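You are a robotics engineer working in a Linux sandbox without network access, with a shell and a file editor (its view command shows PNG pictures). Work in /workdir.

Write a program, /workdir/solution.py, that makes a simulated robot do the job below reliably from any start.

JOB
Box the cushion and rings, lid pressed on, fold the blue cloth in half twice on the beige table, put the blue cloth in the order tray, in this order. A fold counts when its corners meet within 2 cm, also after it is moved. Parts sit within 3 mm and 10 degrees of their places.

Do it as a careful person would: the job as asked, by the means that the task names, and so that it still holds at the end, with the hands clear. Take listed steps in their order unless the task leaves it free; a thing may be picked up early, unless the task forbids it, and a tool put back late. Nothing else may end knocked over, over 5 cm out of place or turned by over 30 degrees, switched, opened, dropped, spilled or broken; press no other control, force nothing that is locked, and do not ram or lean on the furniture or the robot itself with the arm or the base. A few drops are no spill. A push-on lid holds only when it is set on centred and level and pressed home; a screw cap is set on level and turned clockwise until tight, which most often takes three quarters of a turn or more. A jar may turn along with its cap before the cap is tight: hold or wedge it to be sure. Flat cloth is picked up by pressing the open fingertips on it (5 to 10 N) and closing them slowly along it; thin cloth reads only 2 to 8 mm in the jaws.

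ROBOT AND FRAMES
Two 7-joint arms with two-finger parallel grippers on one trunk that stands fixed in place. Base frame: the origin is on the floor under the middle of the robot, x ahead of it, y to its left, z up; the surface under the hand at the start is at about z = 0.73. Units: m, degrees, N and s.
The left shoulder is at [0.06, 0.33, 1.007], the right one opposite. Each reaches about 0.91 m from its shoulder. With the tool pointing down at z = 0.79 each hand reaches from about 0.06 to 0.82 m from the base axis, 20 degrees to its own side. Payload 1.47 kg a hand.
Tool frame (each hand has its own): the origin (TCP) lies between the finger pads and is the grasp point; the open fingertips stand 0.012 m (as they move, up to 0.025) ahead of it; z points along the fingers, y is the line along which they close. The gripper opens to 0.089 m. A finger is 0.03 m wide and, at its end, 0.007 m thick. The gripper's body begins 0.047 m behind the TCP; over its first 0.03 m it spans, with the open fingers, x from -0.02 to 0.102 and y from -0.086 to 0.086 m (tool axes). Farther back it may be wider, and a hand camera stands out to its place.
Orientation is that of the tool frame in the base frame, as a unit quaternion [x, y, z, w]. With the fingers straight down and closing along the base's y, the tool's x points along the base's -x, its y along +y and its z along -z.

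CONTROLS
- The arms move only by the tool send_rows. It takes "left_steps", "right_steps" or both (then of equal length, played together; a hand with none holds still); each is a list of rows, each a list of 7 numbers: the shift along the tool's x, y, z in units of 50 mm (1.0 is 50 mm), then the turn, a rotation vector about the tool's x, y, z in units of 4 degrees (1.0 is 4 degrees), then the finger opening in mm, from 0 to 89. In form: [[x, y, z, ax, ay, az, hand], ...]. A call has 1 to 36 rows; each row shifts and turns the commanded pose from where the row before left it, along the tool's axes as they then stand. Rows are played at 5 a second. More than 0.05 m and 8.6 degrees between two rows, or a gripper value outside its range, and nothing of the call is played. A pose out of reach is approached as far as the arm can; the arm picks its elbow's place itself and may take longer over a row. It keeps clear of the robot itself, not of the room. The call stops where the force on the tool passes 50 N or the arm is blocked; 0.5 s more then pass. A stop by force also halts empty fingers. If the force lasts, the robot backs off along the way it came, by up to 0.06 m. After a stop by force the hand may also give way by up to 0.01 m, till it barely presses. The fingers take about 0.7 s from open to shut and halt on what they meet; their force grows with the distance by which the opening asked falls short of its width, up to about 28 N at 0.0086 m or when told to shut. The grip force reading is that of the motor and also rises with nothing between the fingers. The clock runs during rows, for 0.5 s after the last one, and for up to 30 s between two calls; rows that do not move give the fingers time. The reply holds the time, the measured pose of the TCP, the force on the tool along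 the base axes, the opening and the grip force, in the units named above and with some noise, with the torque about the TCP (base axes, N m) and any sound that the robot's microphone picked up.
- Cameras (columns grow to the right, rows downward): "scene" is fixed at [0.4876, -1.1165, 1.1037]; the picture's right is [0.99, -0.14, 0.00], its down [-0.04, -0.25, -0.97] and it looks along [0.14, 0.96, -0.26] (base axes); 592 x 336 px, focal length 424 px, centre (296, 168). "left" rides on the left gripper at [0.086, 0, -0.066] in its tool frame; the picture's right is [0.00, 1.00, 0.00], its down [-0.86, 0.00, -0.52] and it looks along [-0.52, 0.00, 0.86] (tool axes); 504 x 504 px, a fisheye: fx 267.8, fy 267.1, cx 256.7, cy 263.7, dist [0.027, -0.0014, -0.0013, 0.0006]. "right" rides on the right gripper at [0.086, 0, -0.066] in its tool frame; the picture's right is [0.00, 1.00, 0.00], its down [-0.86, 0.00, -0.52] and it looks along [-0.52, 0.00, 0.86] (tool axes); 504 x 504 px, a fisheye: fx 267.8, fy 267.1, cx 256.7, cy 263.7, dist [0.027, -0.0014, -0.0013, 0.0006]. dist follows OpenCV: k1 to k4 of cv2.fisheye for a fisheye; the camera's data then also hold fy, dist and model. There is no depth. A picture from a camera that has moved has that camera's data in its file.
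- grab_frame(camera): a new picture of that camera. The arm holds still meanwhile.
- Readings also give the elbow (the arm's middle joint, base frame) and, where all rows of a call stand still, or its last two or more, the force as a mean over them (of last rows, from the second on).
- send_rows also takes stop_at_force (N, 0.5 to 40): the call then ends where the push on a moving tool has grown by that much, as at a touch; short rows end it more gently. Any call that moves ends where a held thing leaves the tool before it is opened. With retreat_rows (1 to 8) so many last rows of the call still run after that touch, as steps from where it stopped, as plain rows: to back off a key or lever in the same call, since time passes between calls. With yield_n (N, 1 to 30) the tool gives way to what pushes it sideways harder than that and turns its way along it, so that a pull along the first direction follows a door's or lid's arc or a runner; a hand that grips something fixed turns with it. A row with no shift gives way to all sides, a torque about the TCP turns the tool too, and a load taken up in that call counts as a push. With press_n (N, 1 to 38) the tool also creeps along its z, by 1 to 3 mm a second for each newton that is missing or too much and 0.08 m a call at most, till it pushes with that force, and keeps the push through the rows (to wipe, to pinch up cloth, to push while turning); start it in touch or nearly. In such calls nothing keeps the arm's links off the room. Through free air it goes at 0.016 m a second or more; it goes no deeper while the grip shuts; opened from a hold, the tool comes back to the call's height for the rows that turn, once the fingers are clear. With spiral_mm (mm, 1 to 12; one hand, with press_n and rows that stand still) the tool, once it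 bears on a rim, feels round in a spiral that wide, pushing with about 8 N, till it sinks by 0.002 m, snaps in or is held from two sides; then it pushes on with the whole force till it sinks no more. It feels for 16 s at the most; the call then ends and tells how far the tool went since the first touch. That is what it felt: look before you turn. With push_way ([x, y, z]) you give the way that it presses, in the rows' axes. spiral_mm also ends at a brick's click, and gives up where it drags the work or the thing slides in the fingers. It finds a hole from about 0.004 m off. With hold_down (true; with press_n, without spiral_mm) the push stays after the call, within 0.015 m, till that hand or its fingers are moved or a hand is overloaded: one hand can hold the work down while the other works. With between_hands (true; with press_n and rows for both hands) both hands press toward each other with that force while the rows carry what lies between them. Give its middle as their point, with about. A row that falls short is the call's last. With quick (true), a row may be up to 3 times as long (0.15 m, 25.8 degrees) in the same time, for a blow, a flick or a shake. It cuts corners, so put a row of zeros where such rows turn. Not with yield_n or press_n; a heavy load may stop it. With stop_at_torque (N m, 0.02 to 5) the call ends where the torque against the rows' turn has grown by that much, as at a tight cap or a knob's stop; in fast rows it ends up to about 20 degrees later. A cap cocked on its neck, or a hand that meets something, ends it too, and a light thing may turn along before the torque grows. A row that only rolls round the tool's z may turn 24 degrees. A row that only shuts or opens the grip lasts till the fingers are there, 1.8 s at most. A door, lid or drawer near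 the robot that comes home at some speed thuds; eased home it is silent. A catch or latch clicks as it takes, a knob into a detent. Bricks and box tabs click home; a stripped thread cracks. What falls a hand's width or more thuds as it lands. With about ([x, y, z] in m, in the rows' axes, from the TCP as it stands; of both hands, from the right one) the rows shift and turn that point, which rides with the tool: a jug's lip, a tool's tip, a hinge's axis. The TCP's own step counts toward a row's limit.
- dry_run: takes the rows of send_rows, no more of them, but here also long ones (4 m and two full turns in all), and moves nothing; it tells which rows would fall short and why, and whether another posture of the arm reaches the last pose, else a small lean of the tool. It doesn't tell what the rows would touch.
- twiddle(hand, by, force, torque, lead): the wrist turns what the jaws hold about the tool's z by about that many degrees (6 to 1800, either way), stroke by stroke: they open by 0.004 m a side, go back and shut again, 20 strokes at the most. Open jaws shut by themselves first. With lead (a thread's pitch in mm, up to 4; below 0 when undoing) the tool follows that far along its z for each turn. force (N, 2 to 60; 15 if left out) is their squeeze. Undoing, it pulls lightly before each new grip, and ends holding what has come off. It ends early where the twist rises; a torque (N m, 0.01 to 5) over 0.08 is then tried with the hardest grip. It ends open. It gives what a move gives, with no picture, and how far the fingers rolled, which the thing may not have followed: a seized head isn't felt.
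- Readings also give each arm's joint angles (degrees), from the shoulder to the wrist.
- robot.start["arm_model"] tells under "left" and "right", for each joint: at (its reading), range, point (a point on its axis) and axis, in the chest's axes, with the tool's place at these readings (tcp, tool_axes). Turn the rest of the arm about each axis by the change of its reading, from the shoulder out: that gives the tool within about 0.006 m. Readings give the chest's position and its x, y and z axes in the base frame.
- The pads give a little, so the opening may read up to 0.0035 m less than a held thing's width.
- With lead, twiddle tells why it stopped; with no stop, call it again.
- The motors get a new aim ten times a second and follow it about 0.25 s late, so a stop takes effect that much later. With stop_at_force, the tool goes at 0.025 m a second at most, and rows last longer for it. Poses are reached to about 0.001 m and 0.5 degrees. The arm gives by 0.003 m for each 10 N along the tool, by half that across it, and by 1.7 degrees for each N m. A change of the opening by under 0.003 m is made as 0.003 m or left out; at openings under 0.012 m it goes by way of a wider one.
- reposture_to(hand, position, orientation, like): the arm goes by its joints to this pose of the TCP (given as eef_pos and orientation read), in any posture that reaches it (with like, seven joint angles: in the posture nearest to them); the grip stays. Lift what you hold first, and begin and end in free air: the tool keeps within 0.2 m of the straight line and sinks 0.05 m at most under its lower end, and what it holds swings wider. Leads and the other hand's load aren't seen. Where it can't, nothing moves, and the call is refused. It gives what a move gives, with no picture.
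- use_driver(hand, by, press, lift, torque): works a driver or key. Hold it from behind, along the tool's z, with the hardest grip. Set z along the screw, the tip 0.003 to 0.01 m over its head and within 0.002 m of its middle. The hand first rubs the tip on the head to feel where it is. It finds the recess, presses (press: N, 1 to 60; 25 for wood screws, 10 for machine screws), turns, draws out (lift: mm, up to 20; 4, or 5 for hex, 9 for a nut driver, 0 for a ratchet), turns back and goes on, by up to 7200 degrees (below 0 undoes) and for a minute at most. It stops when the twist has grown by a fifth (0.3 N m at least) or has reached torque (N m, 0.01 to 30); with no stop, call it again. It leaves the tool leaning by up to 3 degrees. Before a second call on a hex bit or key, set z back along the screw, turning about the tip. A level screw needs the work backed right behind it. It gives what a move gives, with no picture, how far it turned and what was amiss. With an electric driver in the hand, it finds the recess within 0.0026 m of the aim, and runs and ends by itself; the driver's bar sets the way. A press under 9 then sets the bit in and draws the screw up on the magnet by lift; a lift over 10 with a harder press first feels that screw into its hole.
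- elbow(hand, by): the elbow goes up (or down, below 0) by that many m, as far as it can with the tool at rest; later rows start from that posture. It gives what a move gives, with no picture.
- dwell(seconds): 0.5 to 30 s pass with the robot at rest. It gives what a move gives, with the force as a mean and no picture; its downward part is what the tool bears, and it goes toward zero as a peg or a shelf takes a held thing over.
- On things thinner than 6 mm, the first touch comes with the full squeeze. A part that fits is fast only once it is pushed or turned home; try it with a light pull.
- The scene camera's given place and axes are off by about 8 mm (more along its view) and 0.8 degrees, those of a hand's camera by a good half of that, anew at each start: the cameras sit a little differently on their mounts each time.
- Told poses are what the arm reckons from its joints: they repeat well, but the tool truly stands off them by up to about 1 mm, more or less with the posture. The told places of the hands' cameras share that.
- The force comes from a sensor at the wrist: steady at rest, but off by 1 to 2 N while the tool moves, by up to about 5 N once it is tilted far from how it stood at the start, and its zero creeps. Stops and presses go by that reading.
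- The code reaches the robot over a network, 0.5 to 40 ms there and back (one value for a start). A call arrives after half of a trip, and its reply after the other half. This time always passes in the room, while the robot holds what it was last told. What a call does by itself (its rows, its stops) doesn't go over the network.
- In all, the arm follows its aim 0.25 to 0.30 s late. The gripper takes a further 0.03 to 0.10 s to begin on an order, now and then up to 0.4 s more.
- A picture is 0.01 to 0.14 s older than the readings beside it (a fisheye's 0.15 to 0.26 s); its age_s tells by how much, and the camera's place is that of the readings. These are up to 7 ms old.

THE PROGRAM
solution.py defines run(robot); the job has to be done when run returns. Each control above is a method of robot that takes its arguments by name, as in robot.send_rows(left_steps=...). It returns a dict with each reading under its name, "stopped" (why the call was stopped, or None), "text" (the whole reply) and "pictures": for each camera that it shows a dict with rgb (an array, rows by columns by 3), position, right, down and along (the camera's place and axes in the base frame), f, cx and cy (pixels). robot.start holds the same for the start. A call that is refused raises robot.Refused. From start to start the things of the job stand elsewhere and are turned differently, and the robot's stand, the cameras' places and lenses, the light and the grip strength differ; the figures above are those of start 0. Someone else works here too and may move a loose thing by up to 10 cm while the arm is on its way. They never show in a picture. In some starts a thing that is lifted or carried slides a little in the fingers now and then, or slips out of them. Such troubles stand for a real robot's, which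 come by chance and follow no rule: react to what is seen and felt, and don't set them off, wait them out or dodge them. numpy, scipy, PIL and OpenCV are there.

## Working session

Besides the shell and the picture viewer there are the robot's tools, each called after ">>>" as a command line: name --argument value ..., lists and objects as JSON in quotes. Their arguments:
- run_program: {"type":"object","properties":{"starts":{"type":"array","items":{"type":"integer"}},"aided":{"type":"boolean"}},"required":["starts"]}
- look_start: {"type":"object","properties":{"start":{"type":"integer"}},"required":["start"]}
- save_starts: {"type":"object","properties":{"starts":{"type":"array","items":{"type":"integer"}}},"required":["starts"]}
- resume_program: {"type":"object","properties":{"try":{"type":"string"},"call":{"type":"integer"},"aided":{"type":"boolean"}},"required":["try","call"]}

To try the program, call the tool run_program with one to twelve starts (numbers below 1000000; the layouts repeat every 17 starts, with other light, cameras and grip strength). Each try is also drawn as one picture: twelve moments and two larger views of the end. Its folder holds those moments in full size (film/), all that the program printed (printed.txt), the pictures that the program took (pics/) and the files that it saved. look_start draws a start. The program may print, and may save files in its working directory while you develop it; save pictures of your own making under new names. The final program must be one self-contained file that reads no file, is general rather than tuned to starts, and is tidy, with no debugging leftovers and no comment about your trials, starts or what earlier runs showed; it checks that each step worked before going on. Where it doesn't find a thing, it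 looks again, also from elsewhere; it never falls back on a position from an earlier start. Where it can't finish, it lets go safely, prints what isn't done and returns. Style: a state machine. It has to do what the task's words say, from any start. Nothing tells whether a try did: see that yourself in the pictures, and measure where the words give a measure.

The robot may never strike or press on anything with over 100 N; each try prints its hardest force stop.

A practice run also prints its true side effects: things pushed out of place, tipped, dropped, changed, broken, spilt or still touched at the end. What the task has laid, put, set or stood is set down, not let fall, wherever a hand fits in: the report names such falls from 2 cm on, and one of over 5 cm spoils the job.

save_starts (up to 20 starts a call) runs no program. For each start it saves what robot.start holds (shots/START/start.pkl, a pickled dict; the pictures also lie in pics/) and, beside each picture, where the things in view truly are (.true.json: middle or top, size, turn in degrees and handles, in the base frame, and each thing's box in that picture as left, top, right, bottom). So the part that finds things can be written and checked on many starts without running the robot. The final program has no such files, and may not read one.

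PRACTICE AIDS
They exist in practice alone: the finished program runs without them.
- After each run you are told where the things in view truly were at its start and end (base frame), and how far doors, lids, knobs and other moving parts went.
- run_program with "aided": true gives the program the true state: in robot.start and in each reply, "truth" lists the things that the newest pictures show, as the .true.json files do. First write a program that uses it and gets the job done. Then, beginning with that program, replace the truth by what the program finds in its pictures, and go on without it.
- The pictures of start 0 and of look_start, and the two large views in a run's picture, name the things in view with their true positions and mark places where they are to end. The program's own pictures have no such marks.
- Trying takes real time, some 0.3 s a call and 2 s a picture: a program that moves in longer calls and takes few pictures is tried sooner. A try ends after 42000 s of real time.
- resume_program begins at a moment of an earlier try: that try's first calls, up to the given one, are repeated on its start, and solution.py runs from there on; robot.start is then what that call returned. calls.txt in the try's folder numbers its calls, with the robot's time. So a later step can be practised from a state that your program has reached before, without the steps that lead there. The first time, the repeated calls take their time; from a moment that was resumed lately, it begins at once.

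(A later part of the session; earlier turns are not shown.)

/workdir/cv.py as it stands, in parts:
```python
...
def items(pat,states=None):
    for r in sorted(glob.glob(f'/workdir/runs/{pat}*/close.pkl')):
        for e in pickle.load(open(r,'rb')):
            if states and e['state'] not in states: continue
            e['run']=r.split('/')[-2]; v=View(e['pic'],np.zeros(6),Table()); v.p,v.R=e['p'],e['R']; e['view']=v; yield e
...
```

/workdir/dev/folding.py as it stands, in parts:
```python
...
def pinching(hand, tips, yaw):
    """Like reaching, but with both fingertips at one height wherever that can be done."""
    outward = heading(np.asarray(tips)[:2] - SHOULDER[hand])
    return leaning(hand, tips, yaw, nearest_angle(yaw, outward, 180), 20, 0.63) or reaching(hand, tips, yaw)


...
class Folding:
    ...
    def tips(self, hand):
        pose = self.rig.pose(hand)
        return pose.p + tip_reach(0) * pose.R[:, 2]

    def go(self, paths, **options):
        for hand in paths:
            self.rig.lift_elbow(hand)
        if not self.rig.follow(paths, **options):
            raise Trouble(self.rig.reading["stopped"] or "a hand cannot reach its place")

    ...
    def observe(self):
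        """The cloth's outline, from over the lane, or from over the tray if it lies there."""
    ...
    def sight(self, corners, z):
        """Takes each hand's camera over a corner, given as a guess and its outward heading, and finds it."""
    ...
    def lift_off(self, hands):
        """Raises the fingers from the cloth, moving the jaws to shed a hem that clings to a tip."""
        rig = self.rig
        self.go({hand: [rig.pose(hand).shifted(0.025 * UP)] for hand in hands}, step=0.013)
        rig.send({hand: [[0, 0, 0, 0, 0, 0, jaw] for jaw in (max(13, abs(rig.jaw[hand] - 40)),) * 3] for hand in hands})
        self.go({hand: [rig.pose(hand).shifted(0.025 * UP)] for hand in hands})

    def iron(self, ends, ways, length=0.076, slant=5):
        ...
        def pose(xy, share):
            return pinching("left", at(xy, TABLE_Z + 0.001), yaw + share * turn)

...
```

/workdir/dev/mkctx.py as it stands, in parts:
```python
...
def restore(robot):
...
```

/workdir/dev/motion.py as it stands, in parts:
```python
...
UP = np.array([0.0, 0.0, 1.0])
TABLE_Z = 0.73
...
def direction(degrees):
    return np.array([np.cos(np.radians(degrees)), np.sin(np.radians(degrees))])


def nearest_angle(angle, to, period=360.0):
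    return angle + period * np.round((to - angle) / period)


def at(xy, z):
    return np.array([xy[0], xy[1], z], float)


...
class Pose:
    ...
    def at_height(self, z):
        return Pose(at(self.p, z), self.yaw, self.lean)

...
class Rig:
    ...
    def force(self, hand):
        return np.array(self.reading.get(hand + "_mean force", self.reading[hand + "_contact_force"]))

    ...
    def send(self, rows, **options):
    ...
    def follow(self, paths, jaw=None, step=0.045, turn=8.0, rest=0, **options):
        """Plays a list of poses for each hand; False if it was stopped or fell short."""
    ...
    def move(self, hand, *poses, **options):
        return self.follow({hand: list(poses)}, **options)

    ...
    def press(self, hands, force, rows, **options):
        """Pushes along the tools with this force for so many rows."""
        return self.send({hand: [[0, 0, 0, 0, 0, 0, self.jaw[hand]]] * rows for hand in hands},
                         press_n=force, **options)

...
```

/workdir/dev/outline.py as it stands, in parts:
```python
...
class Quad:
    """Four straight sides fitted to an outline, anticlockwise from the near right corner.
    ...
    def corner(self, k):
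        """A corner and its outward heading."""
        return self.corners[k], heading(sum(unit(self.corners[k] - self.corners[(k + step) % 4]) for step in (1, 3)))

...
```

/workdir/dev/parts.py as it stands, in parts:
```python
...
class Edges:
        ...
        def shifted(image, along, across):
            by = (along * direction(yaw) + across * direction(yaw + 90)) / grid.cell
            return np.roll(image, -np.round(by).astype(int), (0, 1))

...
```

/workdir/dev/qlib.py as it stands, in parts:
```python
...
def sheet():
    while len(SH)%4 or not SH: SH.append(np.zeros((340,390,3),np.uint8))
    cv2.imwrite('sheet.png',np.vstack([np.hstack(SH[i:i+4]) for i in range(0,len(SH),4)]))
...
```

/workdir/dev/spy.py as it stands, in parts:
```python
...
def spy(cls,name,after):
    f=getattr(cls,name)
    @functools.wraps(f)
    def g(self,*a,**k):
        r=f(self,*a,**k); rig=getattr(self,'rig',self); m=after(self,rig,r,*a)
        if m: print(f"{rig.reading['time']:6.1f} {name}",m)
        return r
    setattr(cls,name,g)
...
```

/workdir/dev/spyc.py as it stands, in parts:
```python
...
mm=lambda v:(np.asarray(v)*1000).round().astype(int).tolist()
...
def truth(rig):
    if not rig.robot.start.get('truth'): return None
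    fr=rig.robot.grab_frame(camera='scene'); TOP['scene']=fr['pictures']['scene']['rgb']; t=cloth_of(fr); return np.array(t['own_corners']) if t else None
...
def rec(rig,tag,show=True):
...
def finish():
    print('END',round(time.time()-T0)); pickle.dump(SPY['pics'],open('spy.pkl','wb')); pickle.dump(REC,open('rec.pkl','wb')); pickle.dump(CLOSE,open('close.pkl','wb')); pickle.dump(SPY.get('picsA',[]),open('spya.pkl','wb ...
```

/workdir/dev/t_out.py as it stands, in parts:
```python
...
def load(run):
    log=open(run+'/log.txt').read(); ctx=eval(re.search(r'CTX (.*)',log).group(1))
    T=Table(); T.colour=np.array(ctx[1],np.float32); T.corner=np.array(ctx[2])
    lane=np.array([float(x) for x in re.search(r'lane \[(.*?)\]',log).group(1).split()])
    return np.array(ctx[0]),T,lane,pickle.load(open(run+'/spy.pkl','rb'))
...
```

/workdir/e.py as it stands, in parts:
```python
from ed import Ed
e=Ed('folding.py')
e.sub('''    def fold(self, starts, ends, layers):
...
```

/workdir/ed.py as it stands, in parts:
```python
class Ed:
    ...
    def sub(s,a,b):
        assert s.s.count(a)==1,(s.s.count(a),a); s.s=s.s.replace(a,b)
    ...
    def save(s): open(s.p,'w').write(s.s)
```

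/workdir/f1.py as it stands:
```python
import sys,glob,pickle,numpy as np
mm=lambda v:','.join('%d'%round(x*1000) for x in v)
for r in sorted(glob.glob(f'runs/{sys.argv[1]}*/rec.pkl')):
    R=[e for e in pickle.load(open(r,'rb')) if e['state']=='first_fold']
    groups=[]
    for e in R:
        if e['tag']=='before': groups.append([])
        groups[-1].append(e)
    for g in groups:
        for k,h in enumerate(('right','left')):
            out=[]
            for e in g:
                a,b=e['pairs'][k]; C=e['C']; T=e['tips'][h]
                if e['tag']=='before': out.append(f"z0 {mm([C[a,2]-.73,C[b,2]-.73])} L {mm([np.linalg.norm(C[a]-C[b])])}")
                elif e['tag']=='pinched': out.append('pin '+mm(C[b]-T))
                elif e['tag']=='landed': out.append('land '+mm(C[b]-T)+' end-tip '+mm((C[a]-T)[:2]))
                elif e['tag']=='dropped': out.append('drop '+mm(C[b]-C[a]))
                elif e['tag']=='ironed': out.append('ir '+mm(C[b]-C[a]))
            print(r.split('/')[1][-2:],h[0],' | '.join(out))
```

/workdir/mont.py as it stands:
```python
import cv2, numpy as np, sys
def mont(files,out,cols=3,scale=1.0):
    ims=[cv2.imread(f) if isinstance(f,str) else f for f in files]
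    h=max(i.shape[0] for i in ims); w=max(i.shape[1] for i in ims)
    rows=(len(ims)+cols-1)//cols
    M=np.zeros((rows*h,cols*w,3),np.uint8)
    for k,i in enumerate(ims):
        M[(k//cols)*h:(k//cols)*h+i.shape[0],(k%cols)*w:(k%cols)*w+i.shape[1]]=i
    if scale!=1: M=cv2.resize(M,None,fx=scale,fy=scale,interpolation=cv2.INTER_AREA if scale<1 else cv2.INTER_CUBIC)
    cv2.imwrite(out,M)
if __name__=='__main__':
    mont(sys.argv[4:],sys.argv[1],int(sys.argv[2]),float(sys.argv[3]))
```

```bash
cd /workdir && grep -A8 "^second fold" runs/097_start{59,61,62,64,65,66,67,68,69}/log.txt | grep -v "begin\|^--\|second fold\|size up" | cut -c15-130 | sed 's/\/log.txt-/ /' | cut -c1-110
```

```text
59  652.9 sight right -7,2 -3,-8
59  661.5 sight right 0,-1 9,1
59  679.0   second pinched  -4,11,2 270,-2,30 277,0,4 slid 2,1
59  679.0 pinch l 9.9mm 25N r 3.2mm 27N
59  687.4   second dropped  -4,11,2 296,-7,20 303,-5,-1 slid 2,1
59  704.0   second ironed   -4,12,1 301,-11,17 308,-9,-2 slid -1,2 XY 313 3D 313
59   trouble: the lower layer is not between the fingers
59  716.5 sight right -5,4 -1,-8
59  725.2 sight right -5,-1 2,1
59  741.0   second pinched  -4,12,1 265,-13,33 272,-8,6 slid 3,2
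59  741.0 pinch l 8.4mm 14N r 3.2mm 26N
59  744.8   second dropped  -4,12,1 297,-15,19 301,-14,-2 slid 3,2
59  759.4   second ironed   -3,12,2 304,-16,18 308,-15,-1 slid -1,3 XY 312 3D 312
59   trouble: the lower layer is not between the fingers
59  771.7 sight right -4,2 -1,-10
59  780.5 sight right -2,0 2,1
59  797.0   second pinched  -4,12,3 264,-14,28 271,-5,24 slid 7,-2
59  797.0 pinch l 6.0mm 10N r 8.0mm 27N
59  814.6   second dropped  -5,12,4 -15,10,10 -6,14,25 slid 5,-3
59  830.0   second ironed   -4,4,0 -15,6,5 -10,10,16 slid 2,-3 XY 16 3D 21
59  841.9   second ironed   -5,1,0 -15,5,2 -10,8,14 slid 2,-2 XY 16 3D 19
61  650.3 sight right -2,0 -5,-17
61  659.7 sight right -1,0 2,0
61  676.3 send {'stopped in row 3 (left hand)': 'the held thing left the tool; the commanded pose is now the
61  676.3 pinch l 0.0mm 23N r 8.4mm 21N
61   trouble: stopped in row 3 (left hand): the held thing left the tool; the commanded pose is now the meas
61  975.0 sight right -3,1 -1,-16
61  984.3 sight right -2,-1 -1,1
61  998.3 send {'stopped in row 3 (left hand)': 'the held thing left the tool; the commanded pose is now the
61  998.3 pinch l 0.0mm 23N r 8.8mm 28N
61   trouble: stopped in row 3 (left hand): the held thing left the tool; the commanded pose is now the meas
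62  553.0 sight right 3,-1 0,-13
62  557.0 sight right 4,-2 -3,-19
62  575.3   second pinched  3,12,14 276,15,12 274,-3,5 slid 2,-2
62  575.3 pinch l 1.9mm 28N r 3.4mm 28N
62  579.3   second dropped  3,12,14 306,16,6 294,-5,-1 slid 2,-2
62  594.6   second ironed   5,11,13 316,16,2 302,-7,-2 slid 11,8 XY 316 3D 316
62   trouble: the lower layer is not between the fingers
62  604.5 sight right 2,-1 -3,-12
62  608.5 sight right 1,0 -13,-23
62  624.3   second pinched  6,12,14 277,12,4 277,-8,4 slid 0,2
62  624.3 pinch l 1.9mm 28N r 9.5mm 26N
62  641.5   second dropped  6,10,14 22,22,24 178,113,-1 slid -2,0
62  657.1   second ironed   5,12,15 -21,44,12 151,129,-1 slid -6,-8 XY 199 3D 199
62  667.9   second ironed   11,19,17 -19,44,12 155,125,-1 slid -10,-7 XY 199 3D 199
64  661.6 sight right 0,-1 -2,-6
64  670.2 sight right -4,-3 3,4
64  684.3   second pinched  1,5,0 263,3,29 269,2,5 slid 4,2
64  684.3 pinch l 9.7mm 27N r 4.0mm 5N
64  697.0   second dropped  -7,6,-2 -5,2,17 17,6,25 slid -6,3
64  712.9   second ironed   -9,6,-2 -6,0,10 3,5,22 slid -6,4 XY 12 3D 27
64  723.5   second ironed   -9,7,-2 -6,1,8 3,4,20 slid -6,4 XY 12 3D 25
65  545.8 sight right -3,8 -3,-4
65  554.4 sight right 5,2 0,1
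65  571.4   second pinched  0,13,10 284,-5,14 277,-4,3 slid 5,2
65  571.4 pinch l 4.5mm 25N r 4.5mm 4N
65  584.5   second dropped  0,5,3 -10,10,13 11,7,21 slid 2,3
65  600.2   second ironed   0,5,2 -13,9,7 0,3,19 slid 2,2 XY 16 3D 19
65  611.7   second ironed   1,5,2 -12,7,8 1,3,17 slid 0,1 XY 14 3D 17
66  717.2 sight right -1,-1 -4,0
66  725.8 sight right 5,3 2,-7
66  743.0   second pinched  2,-2,0 285,-14,-5 290,-5,-1 slid 2,1
66  743.0 pinch l 2.0mm 28N r 7.6mm 15N
66  759.1   second dropped  2,-2,1 59,9,3 65,12,13 slid -4,-7
66  773.0   second ironed   3,-2,1 7,4,16 -3,6,13 slid -4,-9 XY 10 3D 18
66  783.9   second ironed   3,-2,0 8,4,16 -3,6,12 slid -5,-9 XY 11 3D 18
67  580.0 sight right 0,0 0,-1
67  588.7 sight right 1,1 6,0
67  607.2   second pinched  0,2,1 275,2,24 289,-7,-3 slid 3,2
67  607.2 pinch l 4.1mm 28N r 3.5mm 4N
67  620.7   second dropped  -1,2,1 -12,3,9 5,3,27 slid 2,1
67  635.8   second ironed   -1,2,1 -12,2,9 -7,1,20 slid -1,0 XY 12 3D 21
67  646.5   second ironed   -2,3,1 -12,2,3 -8,0,15 slid -1,0 XY 12 3D 17
68  662.9 sight right -1,-1
68  671.5 sight right 5,0 0,-3
68  687.7   second pinched  17,68,5 271,-3,2 269,-15,-2 slid 16,10
68  687.7 pinch l 3.3mm 22N r 6.3mm 5N
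68  700.4   second dropped  15,71,-1 -27,20,4 7,5,20 slid 12,7
68  716.1   second ironed   14,70,2 -28,18,5 -7,1,16 slid 12,8 XY 72 3D 73
68  726.8   second ironed   14,70,2 -28,18,4 -6,1,14 slid 11,7 XY 72 3D 73
69  486.8 sight right 0,-19 -9,-1
69  495.3 sight right -1,0 4,-6
69  510.3   second pinched  9,-18,0 285,-18,6 276,-17,33 slid 2,2
69  510.3 pinch l 1.9mm 28N r 8.3mm 28N
69  523.5   second dropped  11,-19,0 112,17,11 8,-11,2 slid -1,3
69  539.0   second ironed   10,-18,0 116,16,11 8,-12,1 slid -1,2 XY 117 3D 118
69  549.4   second ironed   10,-17,0 117,16,11 9,-13,1 slid -2,2 XY 118 3D 119
```

```bash
cd /workdir && cat dev/qlib.py dev/mlib.py dev/q20.py dev/q21.py var.sh sh2.sh; cat tops2.py
```

```text
def scene(F): truth(F.rig); SH.append(cv2.resize(TOP['scene'][60:210,190:362,::-1],(390,340)))
def cam(F,h=None):
    if h: F.rig.picture(h)
    SH.append(cv2.resize(SPY['pics'][-1][2]['rgb'][110:420,80:435,::-1],(390,340)))
def top(F,half=0.195):
    _,h,pic=SPY['pics'][-1][:3]; v=View(pic,F.cell.mounts[h],F.cell.table); g=Grid(F.outline.centre,half,half/195); SH.append(g.warp(v,v.rgb,0.733)[365:25:-1,::-1,::-1].copy()[:340,:390])
def label(t): cv2.putText(SH[-1],str(t),(5,22),0,0.7,(0,255,255),2)
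def sheet():
    while len(SH)%4 or not SH: SH.append(np.zeros((340,390,3),np.uint8))
    cv2.imwrite('sheet.png',np.vstack([np.hstack(SH[i:i+4]) for i in range(0,len(SH),4)]))
LAST['quiet']=True
def close(F,pair,z):
    try: F.sight(pair,z)
    except Trouble as e: print(e)
    for c in CLOSE[-len(pair):]:
        im=c['pic']['rgb'][130:400,100:410,::-1]; SH.append(cv2.convertScaleAbs(cv2.resize(im,(390,340)),alpha=150/im.mean())); label(c['hand'])
def handpic(F,h,t):
    F.rig.picture(h); im=SPY['pics'][-1][2]['rgb'][190:460,100:410,::-1]; SH.append(cv2.convertScaleAbs(cv2.resize(im,(390,340)),alpha=130/im.mean())); label(t)
def tippic(F,h,t,w=200,hh=170):
    F.rig.picture(h); im=SPY['pics'][-1][2]['rgb'][400-hh:400,257-w//2:257+w//2,::-1]
    SH.append(cv2.convertScaleAbs(cv2.resize(im,(390,340),interpolation=cv2.INTER_CUBIC),alpha=140/im.mean())); label(t)
def note(F,h,t):
    rig=F.rig; p=rig.pose(h); w=rig.width(h); M=p.R.T@np.array(rig.reading[h+'_moment']); f=p.R.T@rig.force(h)
    tip=p.p+tip_reach(w)*p.R[:,2]
    print(f"       {t} w{w*1000:.1f} G{rig.squeeze(h):.0f} z{(tip[2]-TABLE_Z)*1000:.1f} cant{np.degrees(np.arcsin(p.R[2,1])):.1f} Fy{f[1]:.1f} Fz{f[2]:.1f} arm{-M[0]/min(f[2],-1)*1000:.0f}")
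def stepstroke(F,h,jaws,way,force,thickness):
    rig=F.rig; start,first,poses=rig.pose(h),rig.jaw[h],[]
    for jaw in jaws:
        pose=start.shifted((tip_reach(first/1000)-tip_reach(jaw/1000))*start.R[:,2])
        if way is not None:
            pose=slanted(pose,way,cant(jaw,thickness)-cant(first,thickness)).shifted(abs(jaw-first)/2000*at(direction(way),0))
        poses.append(pose)
    rig.send({h:[[*row[:6],jaw] for row,jaw in zip(rig.rows(h,poses),jaws)]},press_n=force,hold_down=True)
def offs(F,t):
    C=truth(F.rig); o=LAST['order']; d=[','.join(map(str,mm(C[k]-C[o[0]]))) for k in o[1:]]
    print('       '+t,*d,'L1',mm(C[o[0]]-LAST['T0'][o[0]])[:2],'XY',mm(max(np.linalg.norm((a-b)[:2]) for a in C for b in C)),'3D',mm(max(np.linalg.norm(a-b) for a in C for b in C)))
def strip_corners(F):
    T=truth(F.rig); o=np.argsort(T[:,1]); r=sorted(o[:2],key=lambda i:T[i,2]); LAST['order']=[r[0],r[1]]+sorted(o[2:],key=lambda i:(i-r[0])%2); LAST['T0']=T
    return {'right':T[o[:2],:2].mean(0),'left':T[o[2:],:2].mean(0)}
def run(robot):
    job=restore(robot); F=job.folding; rig=F.rig; F.calibrated=True
    try:
        F.outline=F.observe(); F.turn_strip()
        F.outline=F.observe(); top(F); F.second_fold()
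        F.outline=F.observe(); close(F,{"right":Quad(F.outline).corner(0)},0.738); F.outline=F.observe(); top(F,0.12)
        F.deliver()
        try: F.inspect()
        finally: top(F,0.15)
    except Trouble as e: print('TROUBLE',e)
    finally: sheet(); finish()
_dr2=Folding.drop
def dr2(self,*a):
    tippic(self,'left','landed',260,220); _dr2(self,*a); tippic(self,'left','dropped',260,220)
Folding.drop=dr2
_lb=Folding.left_behind
def lb(self,h,*a):
    r=_lb(self,h,*a); cam(self); label(r); return r
Folding.left_behind=lb
def run(robot):
    job=restore(robot); F=job.folding; rig=F.rig; F.calibrated=True; F.open_way=225
    try:
        F.outline=F.observe(); F.deliver()
        try: F.inspect()
        finally: top(F,0.15)
    except Trouble as e: print('TROUBLE',e)
    finally: sheet(); finish()
#!/bin/bash
echo "VAR=$1" > /workdir/dev/var.py; shift; /workdir/build.sh spy.py spyc.py ctx.py var.py "$@"
#!/bin/bash
cd /workdir; date; F=""; for n in "$@"; do tail -q -n +3 runs/${n}_start*/log.txt | cut -c8-130; F="$F $(ls runs/${n}_*/sheet.png)"; done; rm -f v/a.png; python3 mont.py v/a.png 1 ${S:-0.75} $F
# usage: tops2.py scale cols run... : top pictures of runs in sequence
import sys,glob,cv2,numpy as np
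from mont import mont
F=[]
for r in sys.argv[3:]:
    r,_,rng=r.partition(':'); l=sorted(glob.glob(f'runs/{r}/top*.png'))
    if rng: a,b=rng.split('-'); l=l[int(a)-1:int(b)]
    l=[cv2.imread(f) for f in l]; cv2.putText(l[0],r.split('_')[-1],(5,45),0,0.8,(0,255,0),2); F+=l
mont(F,'v/a.png',int(sys.argv[2]),float(sys.argv[1]))
```

```bash
cd /workdir && cat ed.py; grep -n "def restore" -A16 dev/mkctx.py | head -40; python3 - <<'EOF'
from ed import Ed
e=Ed('folding.py')
e.sub('''        self.go({hand: [rig.pose(hand).shifted(0.025 * UP)] for hand in hands}, step=0.013)
        rig.send({hand: [[0, 0, 0, 0, 0, 0, jaw] for jaw in (max(13, abs(rig.jaw[hand] - 40)),) * 3] for hand in hands})
        self.go({hand: [rig.pose(hand).shifted(0.025 * UP)] for hand in hands})
''','''        starts = {hand: rig.pose(hand) for hand in hands}
        rig.follow({hand: [start.shifted(0.025 * UP)] for hand, start in starts.items()}, step=0.013)
        rig.send({hand: [[0, 0, 0, 0, 0, 0, max(13, abs(rig.jaw[hand] - 40))]] * 3 for hand in hands})
        self.go({hand: [start.shifted(0.05 * UP)] for hand, start in starts.items()})
''')
e.save()
EOF
cat > dev/q22.py <<'EOF'
def feel(F,h,xy,yaw,forces):
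    rig=F.rig; p=pinching(h,at(xy,TABLE_Z),yaw)
    F.go({h:[rig.pose(h).at_height(p.p[2]+0.035),p.shifted(0.035*UP)]},jaw=0)
    rig.move(h,p.shifted(0.015*UP))
    rig.move(h,p.shifted(-0.002*UP),step=0.004,stop_at_force=1.5)
    out=[]
    for f in forces:
        rig.press([h],f,6); 
        rig.send({h:[[0,0,0,0,0,0,0]]*3})
        out.append(f"{(F.tips(h)[2]-TABLE_Z)*1000:.2f}@{rig.force(h)[2]:.1f}")
    rig.move(h,p.shifted(0.035*UP),step=0.013)
    return ' '.join(out)
def run(robot):
    job=restore(robot); F=job.folding; rig=F.rig; F.calibrated=True; F.open_way=225
    try:
        F.outline=F.observe(); Q=Quad(F.outline); c,o=Q.corner(0)
        c=F.sight({'right':(c,o)},0.738)['right']
        def show():
            C=truth(rig); C=C[np.argsort(C[:,2])]
            print('        corners diag', mm((c-C[:,:2])@direction(o)), 'across',mm((c-C[:,:2])@direction(o+90)),'z',mm(C[:,2]-0.73))
        show()
        for d in (-15,4,8,12,16,20,26,40,100):
            print(f'        d {d}',feel(F,'right',c-(d-7)/1000*direction(o),nearest_angle(o+90,180,180),(3,8)))
        show()
    except Trouble as e: print('TROUBLE',e)
    finally: sheet(); finish()
EOF
./var.sh 0 qlib.py mlib.py q22.py
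```

```text
class Ed:
    def __init__(s,p): s.p='/workdir/dev/'+p; s.s=open(s.p).read()
    def sub(s,a,b):
        assert s.s.count(a)==1,(s.s.count(a),a); s.s=s.s.replace(a,b)
    def block(s,start,end,new):
        assert s.s.count(start)==1,(s.s.count(start),start)
        i=s.s.index(start); j=s.s.index(end,i) if end else len(s.s); s.s=s.s[:i]+new+s.s[j:]
    def save(s): open(s.p,'w').write(s.s)
10:def restore(robot):
11-    sys.stdout=open('log.txt','w',1)
12-    job=Job(robot); cell,F=job.cell,job.folding
13-    p=np.array(robot.grab_frame(camera='scene')['pictures']['scene']['position'])
14-    c,lane,tm,th,ty,lm=CTX[min(CTX,key=lambda k:np.linalg.norm(p-k))]
15-    cell.mounts['right']=np.array(c[0]); cell.table.colour=np.array(c[1],np.float32); cell.table.corner=np.array(c[2]); cell.board=Patch(*c[3])
16-    cell.tray=Patch(tm,2*th[0],2*th[1],ty); F.lane=np.array([max(c[2][0]+0.08,0.33),lane[1]])
17-    print('CTX',repr(c)); print(f'lane {F.lane} tray {np.array(tm)} {np.array(th)} {ty}')
18-    if lm and robot.start['time']>0: cell.mounts['left']=np.array(lm); F.calibrated=True
19-    return job
20-''')
21-print(len(D))
```

>>> resume_program --try "092_start52" --call 342 --aided true

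```text
start 52: the program ran to its end; ended at 654 s after 79 calls; force stops 0; side effects: none; picture: runs/098_start52/film.png
truly, at the start (base frame, m): ring box middle [0.389, -0.129, 0.746], turned -106.0 degrees; ring cushion middle [0.358, -0.028, 0.742], turned -17.0 degrees; copper ring middle [0.392, -0.258, 0.75], turned -29.0 degrees; copper ring middle [0.292, -0.219, 0.75], turned -93.0 degrees; copper ring middle [0.496, -0.242, 0.741], turned 1.0 degrees; ring box lid middle [0.288, -0.15, 0.754], turned -17.0 degrees; blue cloth middle [0.454, 0.051, 0.746], its own corners [[0.51, -0.028, 0.731], [0.457, 0.06, 0.731], [0.365, 0.16, 0.731], [0.518, 0.037, 0.731]], 28% lying open; beige table top [0.596, 0.102, 0.73], turned 90.0 degrees; order tray top [0.419, 0.434, 0.734], turned -73.0 degrees; grey work board middle [0.361, -0.256, 0.737], turned -87.0 degrees; order tray middle [0.419, 0.434, 0.744], turned -73.0 degrees
truly, at the end (base frame, m): ring box middle [0.574, -0.3, 0.738], turned -178.0 degrees; ring box lid middle [0.574, -0.3, 0.762], turned 2.0 degrees; blue cloth middle [0.406, 0.032, 0.735], its own corners [[0.325, -0.03, 0.731], [0.327, -0.04, 0.743], [0.323, -0.034, 0.741], [0.327, -0.032, 0.732]], 26% lying open; beige table top [0.596, 0.102, 0.73], turned 90.0 degrees; order tray top [0.419, 0.434, 0.734], turned -73.0 degrees; grey work board middle [0.358, -0.261, 0.737], turned -86.0 degrees; order tray middle [0.419, 0.434, 0.744], turned -73.0 degrees; black work board middle [0.636, -0.193, 0.516], turned -90.0 degrees
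```

```bash
cd /workdir && cat runs/098*/log.txt | cut -c1-150
```

```text
CTX ([0.00024304624009655182, 0.004120725695203877, 0.005875139607992073, 0.0008472678807715652, -0.0033786649793932076, 0.00023875367426892533], [183
lane [0.33  0.082] tray [0.417 0.443] [0.118 0.117] 16.3
 547.3 observe top1 cover 0.28 true [3, 18, 9, 9] quad [155, 158, 159, 164] flaw 6
        corners diag [6, 5, 2, 2] across [6, 5, 5, -3] z [2, 4, 13, 17]
        d -15 -0.90@3.2 -0.90@8.8
        d 4 0.00@2.9 -0.20@7.3
        d 8 2.20@3.2 1.60@8.4
        d 12 3.10@3.5 2.40@7.2
        d 16 3.50@3.6 3.10@7.4
        d 20 3.40@3.7 2.90@7.0
        d 26 3.50@4.6 3.20@7.8
        d 40 4.20@2.6 3.30@7.6
        d 100 2.60@3.2 1.80@8.1
        corners diag [7, 8, 3, 2] across [6, 4, 5, -2] z [1, 2, 11, 13]
END 284
```

```bash
cd /workdir
python3 enh.py 097 0.24 0.33 0.12 6 1.0 2
```

```text
72
```

View /workdir/v/a.png

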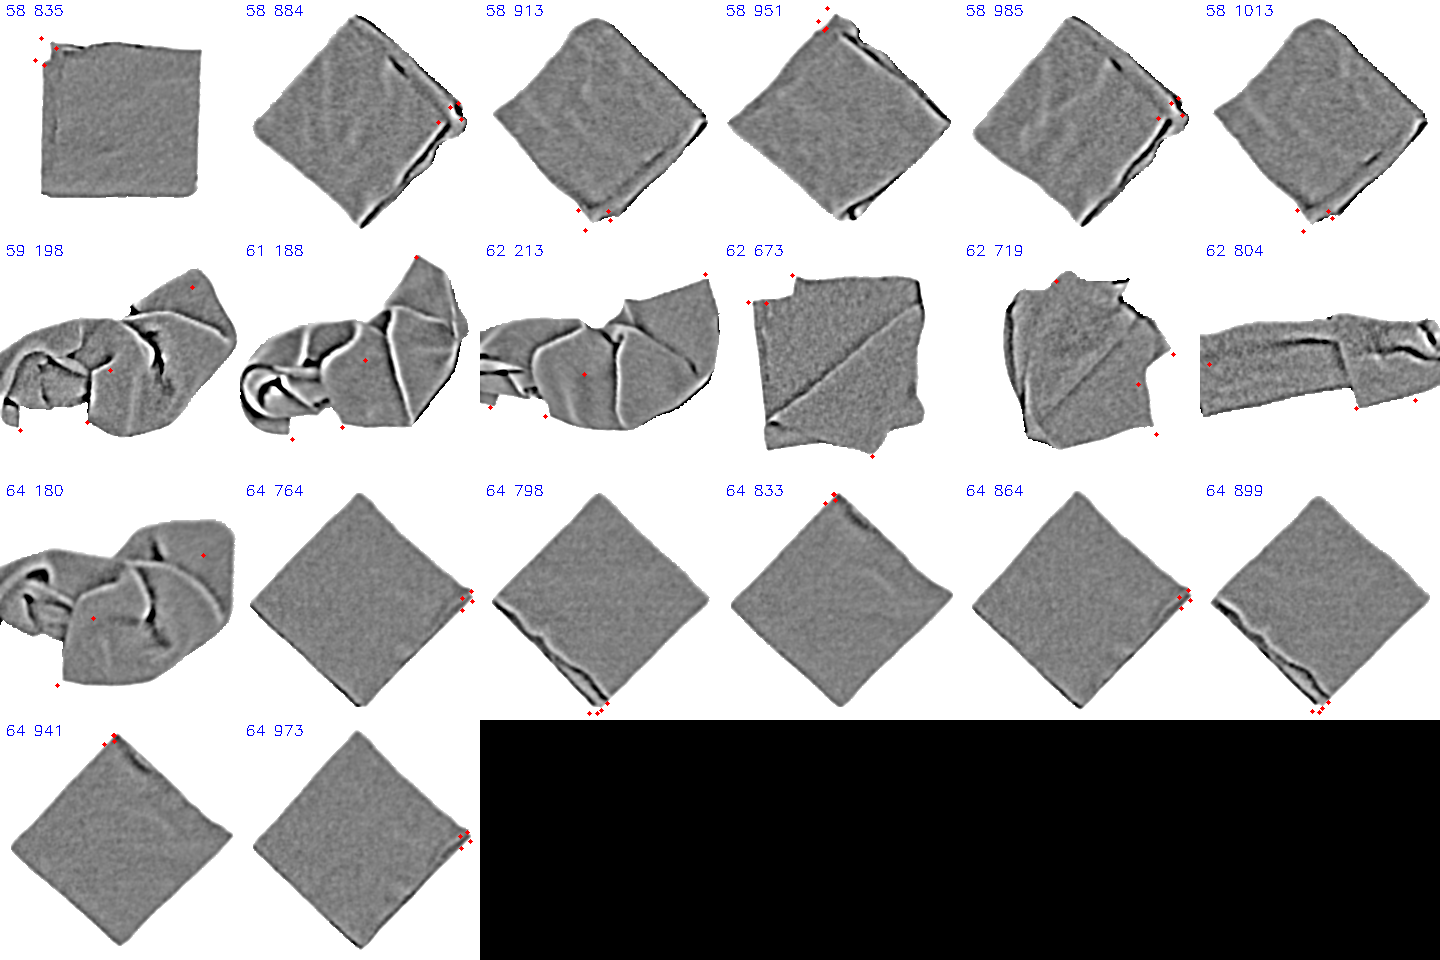

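```bash
cd /workdir && grep "observe\|^[a-z]" runs/097_start63/log.txt | sed -n '/^lane/,$p' | grep -v "size up" | cut -c8-100 | grep -v "^ *$" | tail -32 | cut -c1-100; python3 tops2.py 0.5 6 097_start63:7-24
```

```text
observe top2 cover 0.34
t
observe top3 cover 0.43
observe top4 cover 0.42 true [117, 36, 316, 219] quad [139, 358, 86, 340] flaw 29
observe top5 cover 0.83
observe top6 cover 0.83
t
observe top7 cover 1.07 true [304, 304, 302, 315] quad [309, 314, 304, 313] flaw 10
er
observe top8 cover 1.00 true [260, 303, 254, 310] quad [287, 310, 289, 314] flaw 7
observe top9 cover 1.00 true [259, 309, 254, 310] quad [286, 308, 289, 315] flaw 10
er
observe top10 cover 1.01 true [260, 312, 251, 306] quad [292, 314, 279, 316] flaw 5
observe top11 cover 1.02 true [265, 313, 255, 311] quad [289, 313, 286, 322] flaw 10
er
observe top12 cover 0.99 true [260, 311, 250, 313] quad [276, 311, 281, 318] flaw 13
observe top13 cover 0.99 true [257, 315, 254, 315] quad [276, 313, 282, 318] flaw 9
er
observe top14 cover 0.96 true [227, 318, 230, 312] quad [267, 315, 275, 315] flaw 8
observe top15 cover 0.96 true [234, 318, 250, 310] quad [272, 315, 275, 311] flaw 9
er
observe top16 cover 0.98 true [248, 304, 247, 317] quad [278, 313, 280, 315] flaw 10
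observe top17 cover 0.99 true [255, 314, 252, 316] quad [278, 314, 280, 315] flaw 9
er
observe top18 cover 0.95 true [219, 316, 240, 308] quad [263, 317, 275, 315] flaw 7
t
observe top19 cover 0.92 true [222, 316, 229, 294] quad [257, 318, 266, 311] flaw 8
t
observe top20 cover 0.90 true [199, 316, 224, 289] quad [241, 319, 275, 309] flaw 8
t
observe top21 cover 0.91 true [208, 317, 232, 278] quad [250, 319, 268, 311] flaw 6
t
```

View /workdir/v/a.png

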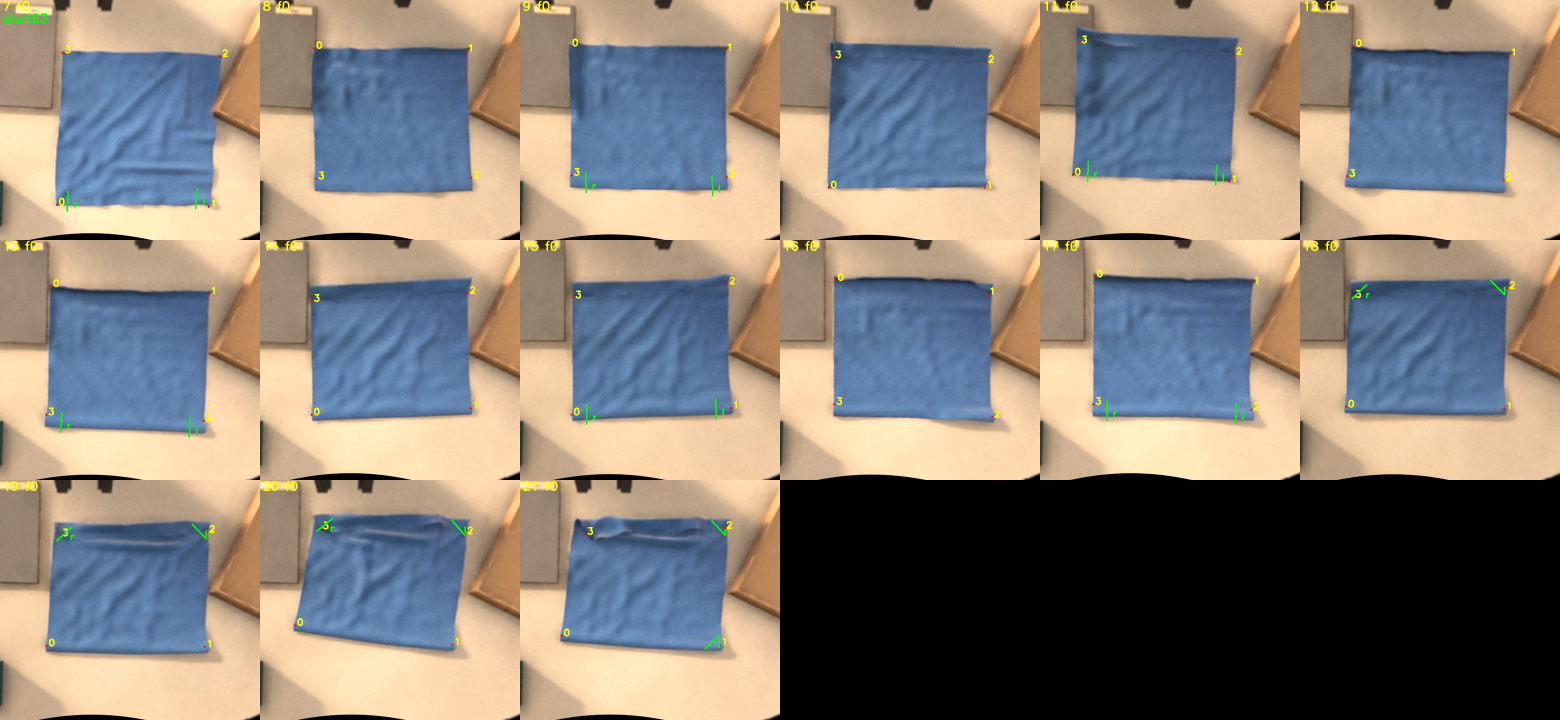

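```bash
cd /workdir && grep -h "delive \|pinch l [0-9.]*mm [0-9]*N$" runs/095*/log.txt runs/096*/log.txt | cut -c1-100; for s in 59 66 69; do echo $s; sed -n '/^deliver/,/inspect/p' runs/097_start$s/log.txt | grep "delive \|pinch\|slide" | cut -c1-120; done
```

```text
 588.5 pinch l 7.0mm 13N
 577.6   delive before   1,-1,2 -3,-3,11 4,-9,15 XY 10 3D 18
 587.2   delive pinched  -1,-1,2 -11,-4,36 -6,-9,38 XY 12 3D 40
 587.2 pinch l 6.2mm 22N
 598.3   delive dropped  1,-2,2 -6,-7,16 3,-14,18 XY 14 3D 23
 611.9   delive ironed   -1,0,2 -7,-7,10 5,-14,15 XY 15 3D 21
 619.9   delive ironed   -1,-1,1 -7,-8,8 5,-15,12 XY 16 3D 20
 619.9   delive final    -1,-1,1 -7,-8,8 5,-15,12 XY 16 3D 20
59
       slide 10:-1,-6,12 20:9,-1,14 30:13,2,14 21:10,5,2 31:14, -> 10:-1,-5,12 20:8,-1,13 30:11,1,13 21:9,4,1 31:12,6
 888.0   delive before   -4,1,0 -13,4,1 -8,7,13 XY 13 3D 17
 898.4   delive pinched  4,7,19 4,7,23 2,16,39 XY 16 3D 42
 898.4 pinch l 4.3mm 26N
 909.9   delive dropped  -164,-121,4 -177,-117,9 -178,-112,24 XY 212 3D 212
 921.1   delive ironed   -164,-120,4 -181,-117,7 -178,-114,20 XY 215 3D 215
 929.1   delive ironed   -164,-120,4 -182,-117,6 -178,-115,13 XY 216 3D 216
66
       slide 01:-4,0,0 02:-4,-8,16 03:6,-3,12 10:4,0,0 12:0,-8, -> 01:-4,-1,1 02:-4,-7,16 03:5,-3,11 12:0,-6,15 13:9,
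 831.8   delive before   4,-2,1 8,2,16 -1,6,11 XY 10 3D 18
 841.9   delive pinched  1,3,0 -4,2,29 -8,6,31 XY 10 3D 33
 841.9 pinch l 5.2mm 28N
 857.8   delive dropped  4,4,2 3,-1,20 -4,5,21 XY 9 3D 22
 868.4   delive ironed   5,5,1 8,0,9 -2,6,11 XY 12 3D 13
 876.5   delive ironed   5,5,0 9,-1,8 -1,6,10 XY 12 3D 12
69
       slide 20:4,-2,1 30:-16,2,1 23:19,-4,0 32:-19,4,0 -> 20:4,-1,1 30:-16,3,1 23:20,-4,0 32:-20,4,0
 599.1   delive before   11,-17,0 106,30,5 9,-13,1 XY 110 3D 110
 608.9   delive pinched  -1,-12,4 69,26,-5 -7,-16,23 XY 86 3D 91
 608.9 pinch l 4.5mm 28N
 620.0   delive dropped  2,-12,0 108,20,7 -2,-12,5 XY 115 3D 115
 633.3   delive ironed   6,-14,0 112,15,8 5,-16,1 XY 113 3D 114
 641.2   delive ironed   11,-16,0 118,11,8 11,-22,0 XY 119 3D 119
```

```bash
cd /workdir && cat > lb.py <<'EOF'
# pictures taken while a hand holds the cloth, in second fold / deliver
import sys,glob,pickle,numpy as np,cv2
from mont import mont
L=[]
for r in sorted(glob.glob(f'runs/{sys.argv[1]}*')):
    R=pickle.load(open(r+'/rec.pkl','rb')); P=pickle.load(open(r+'/spy.pkl','rb'))
    for i,e in enumerate(R):
        if e['tag']=='pinched' and e['state'] in sys.argv[2].split(','):
            nxt=R[i+1] if i+1<len(R) else None
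            for p in P:
                if p[1]!='scene' and nxt and e['t']<p[0]<nxt['t']:
                    im=p[2]['rgb'][150:450,90:420,::-1]; im=cv2.convertScaleAbs(im,alpha=150/im.mean())
                    C=nxt['C']; d=max(np.linalg.norm((a-b)[:2]) for a in C for b in C)
                    cv2.putText(im,f"{r[-2:]} {e['state'][:3]} {d*1000:.0f}",(5,20),0,0.7,(0,255,255),2); L.append(im)
print(len(L)); mont(L,'v/a.png',int(sys.argv[3]),float(sys.argv[4]))
EOF
python3 lb.py 097 second_fold,deliver 5 0.95
```

```text
14
```

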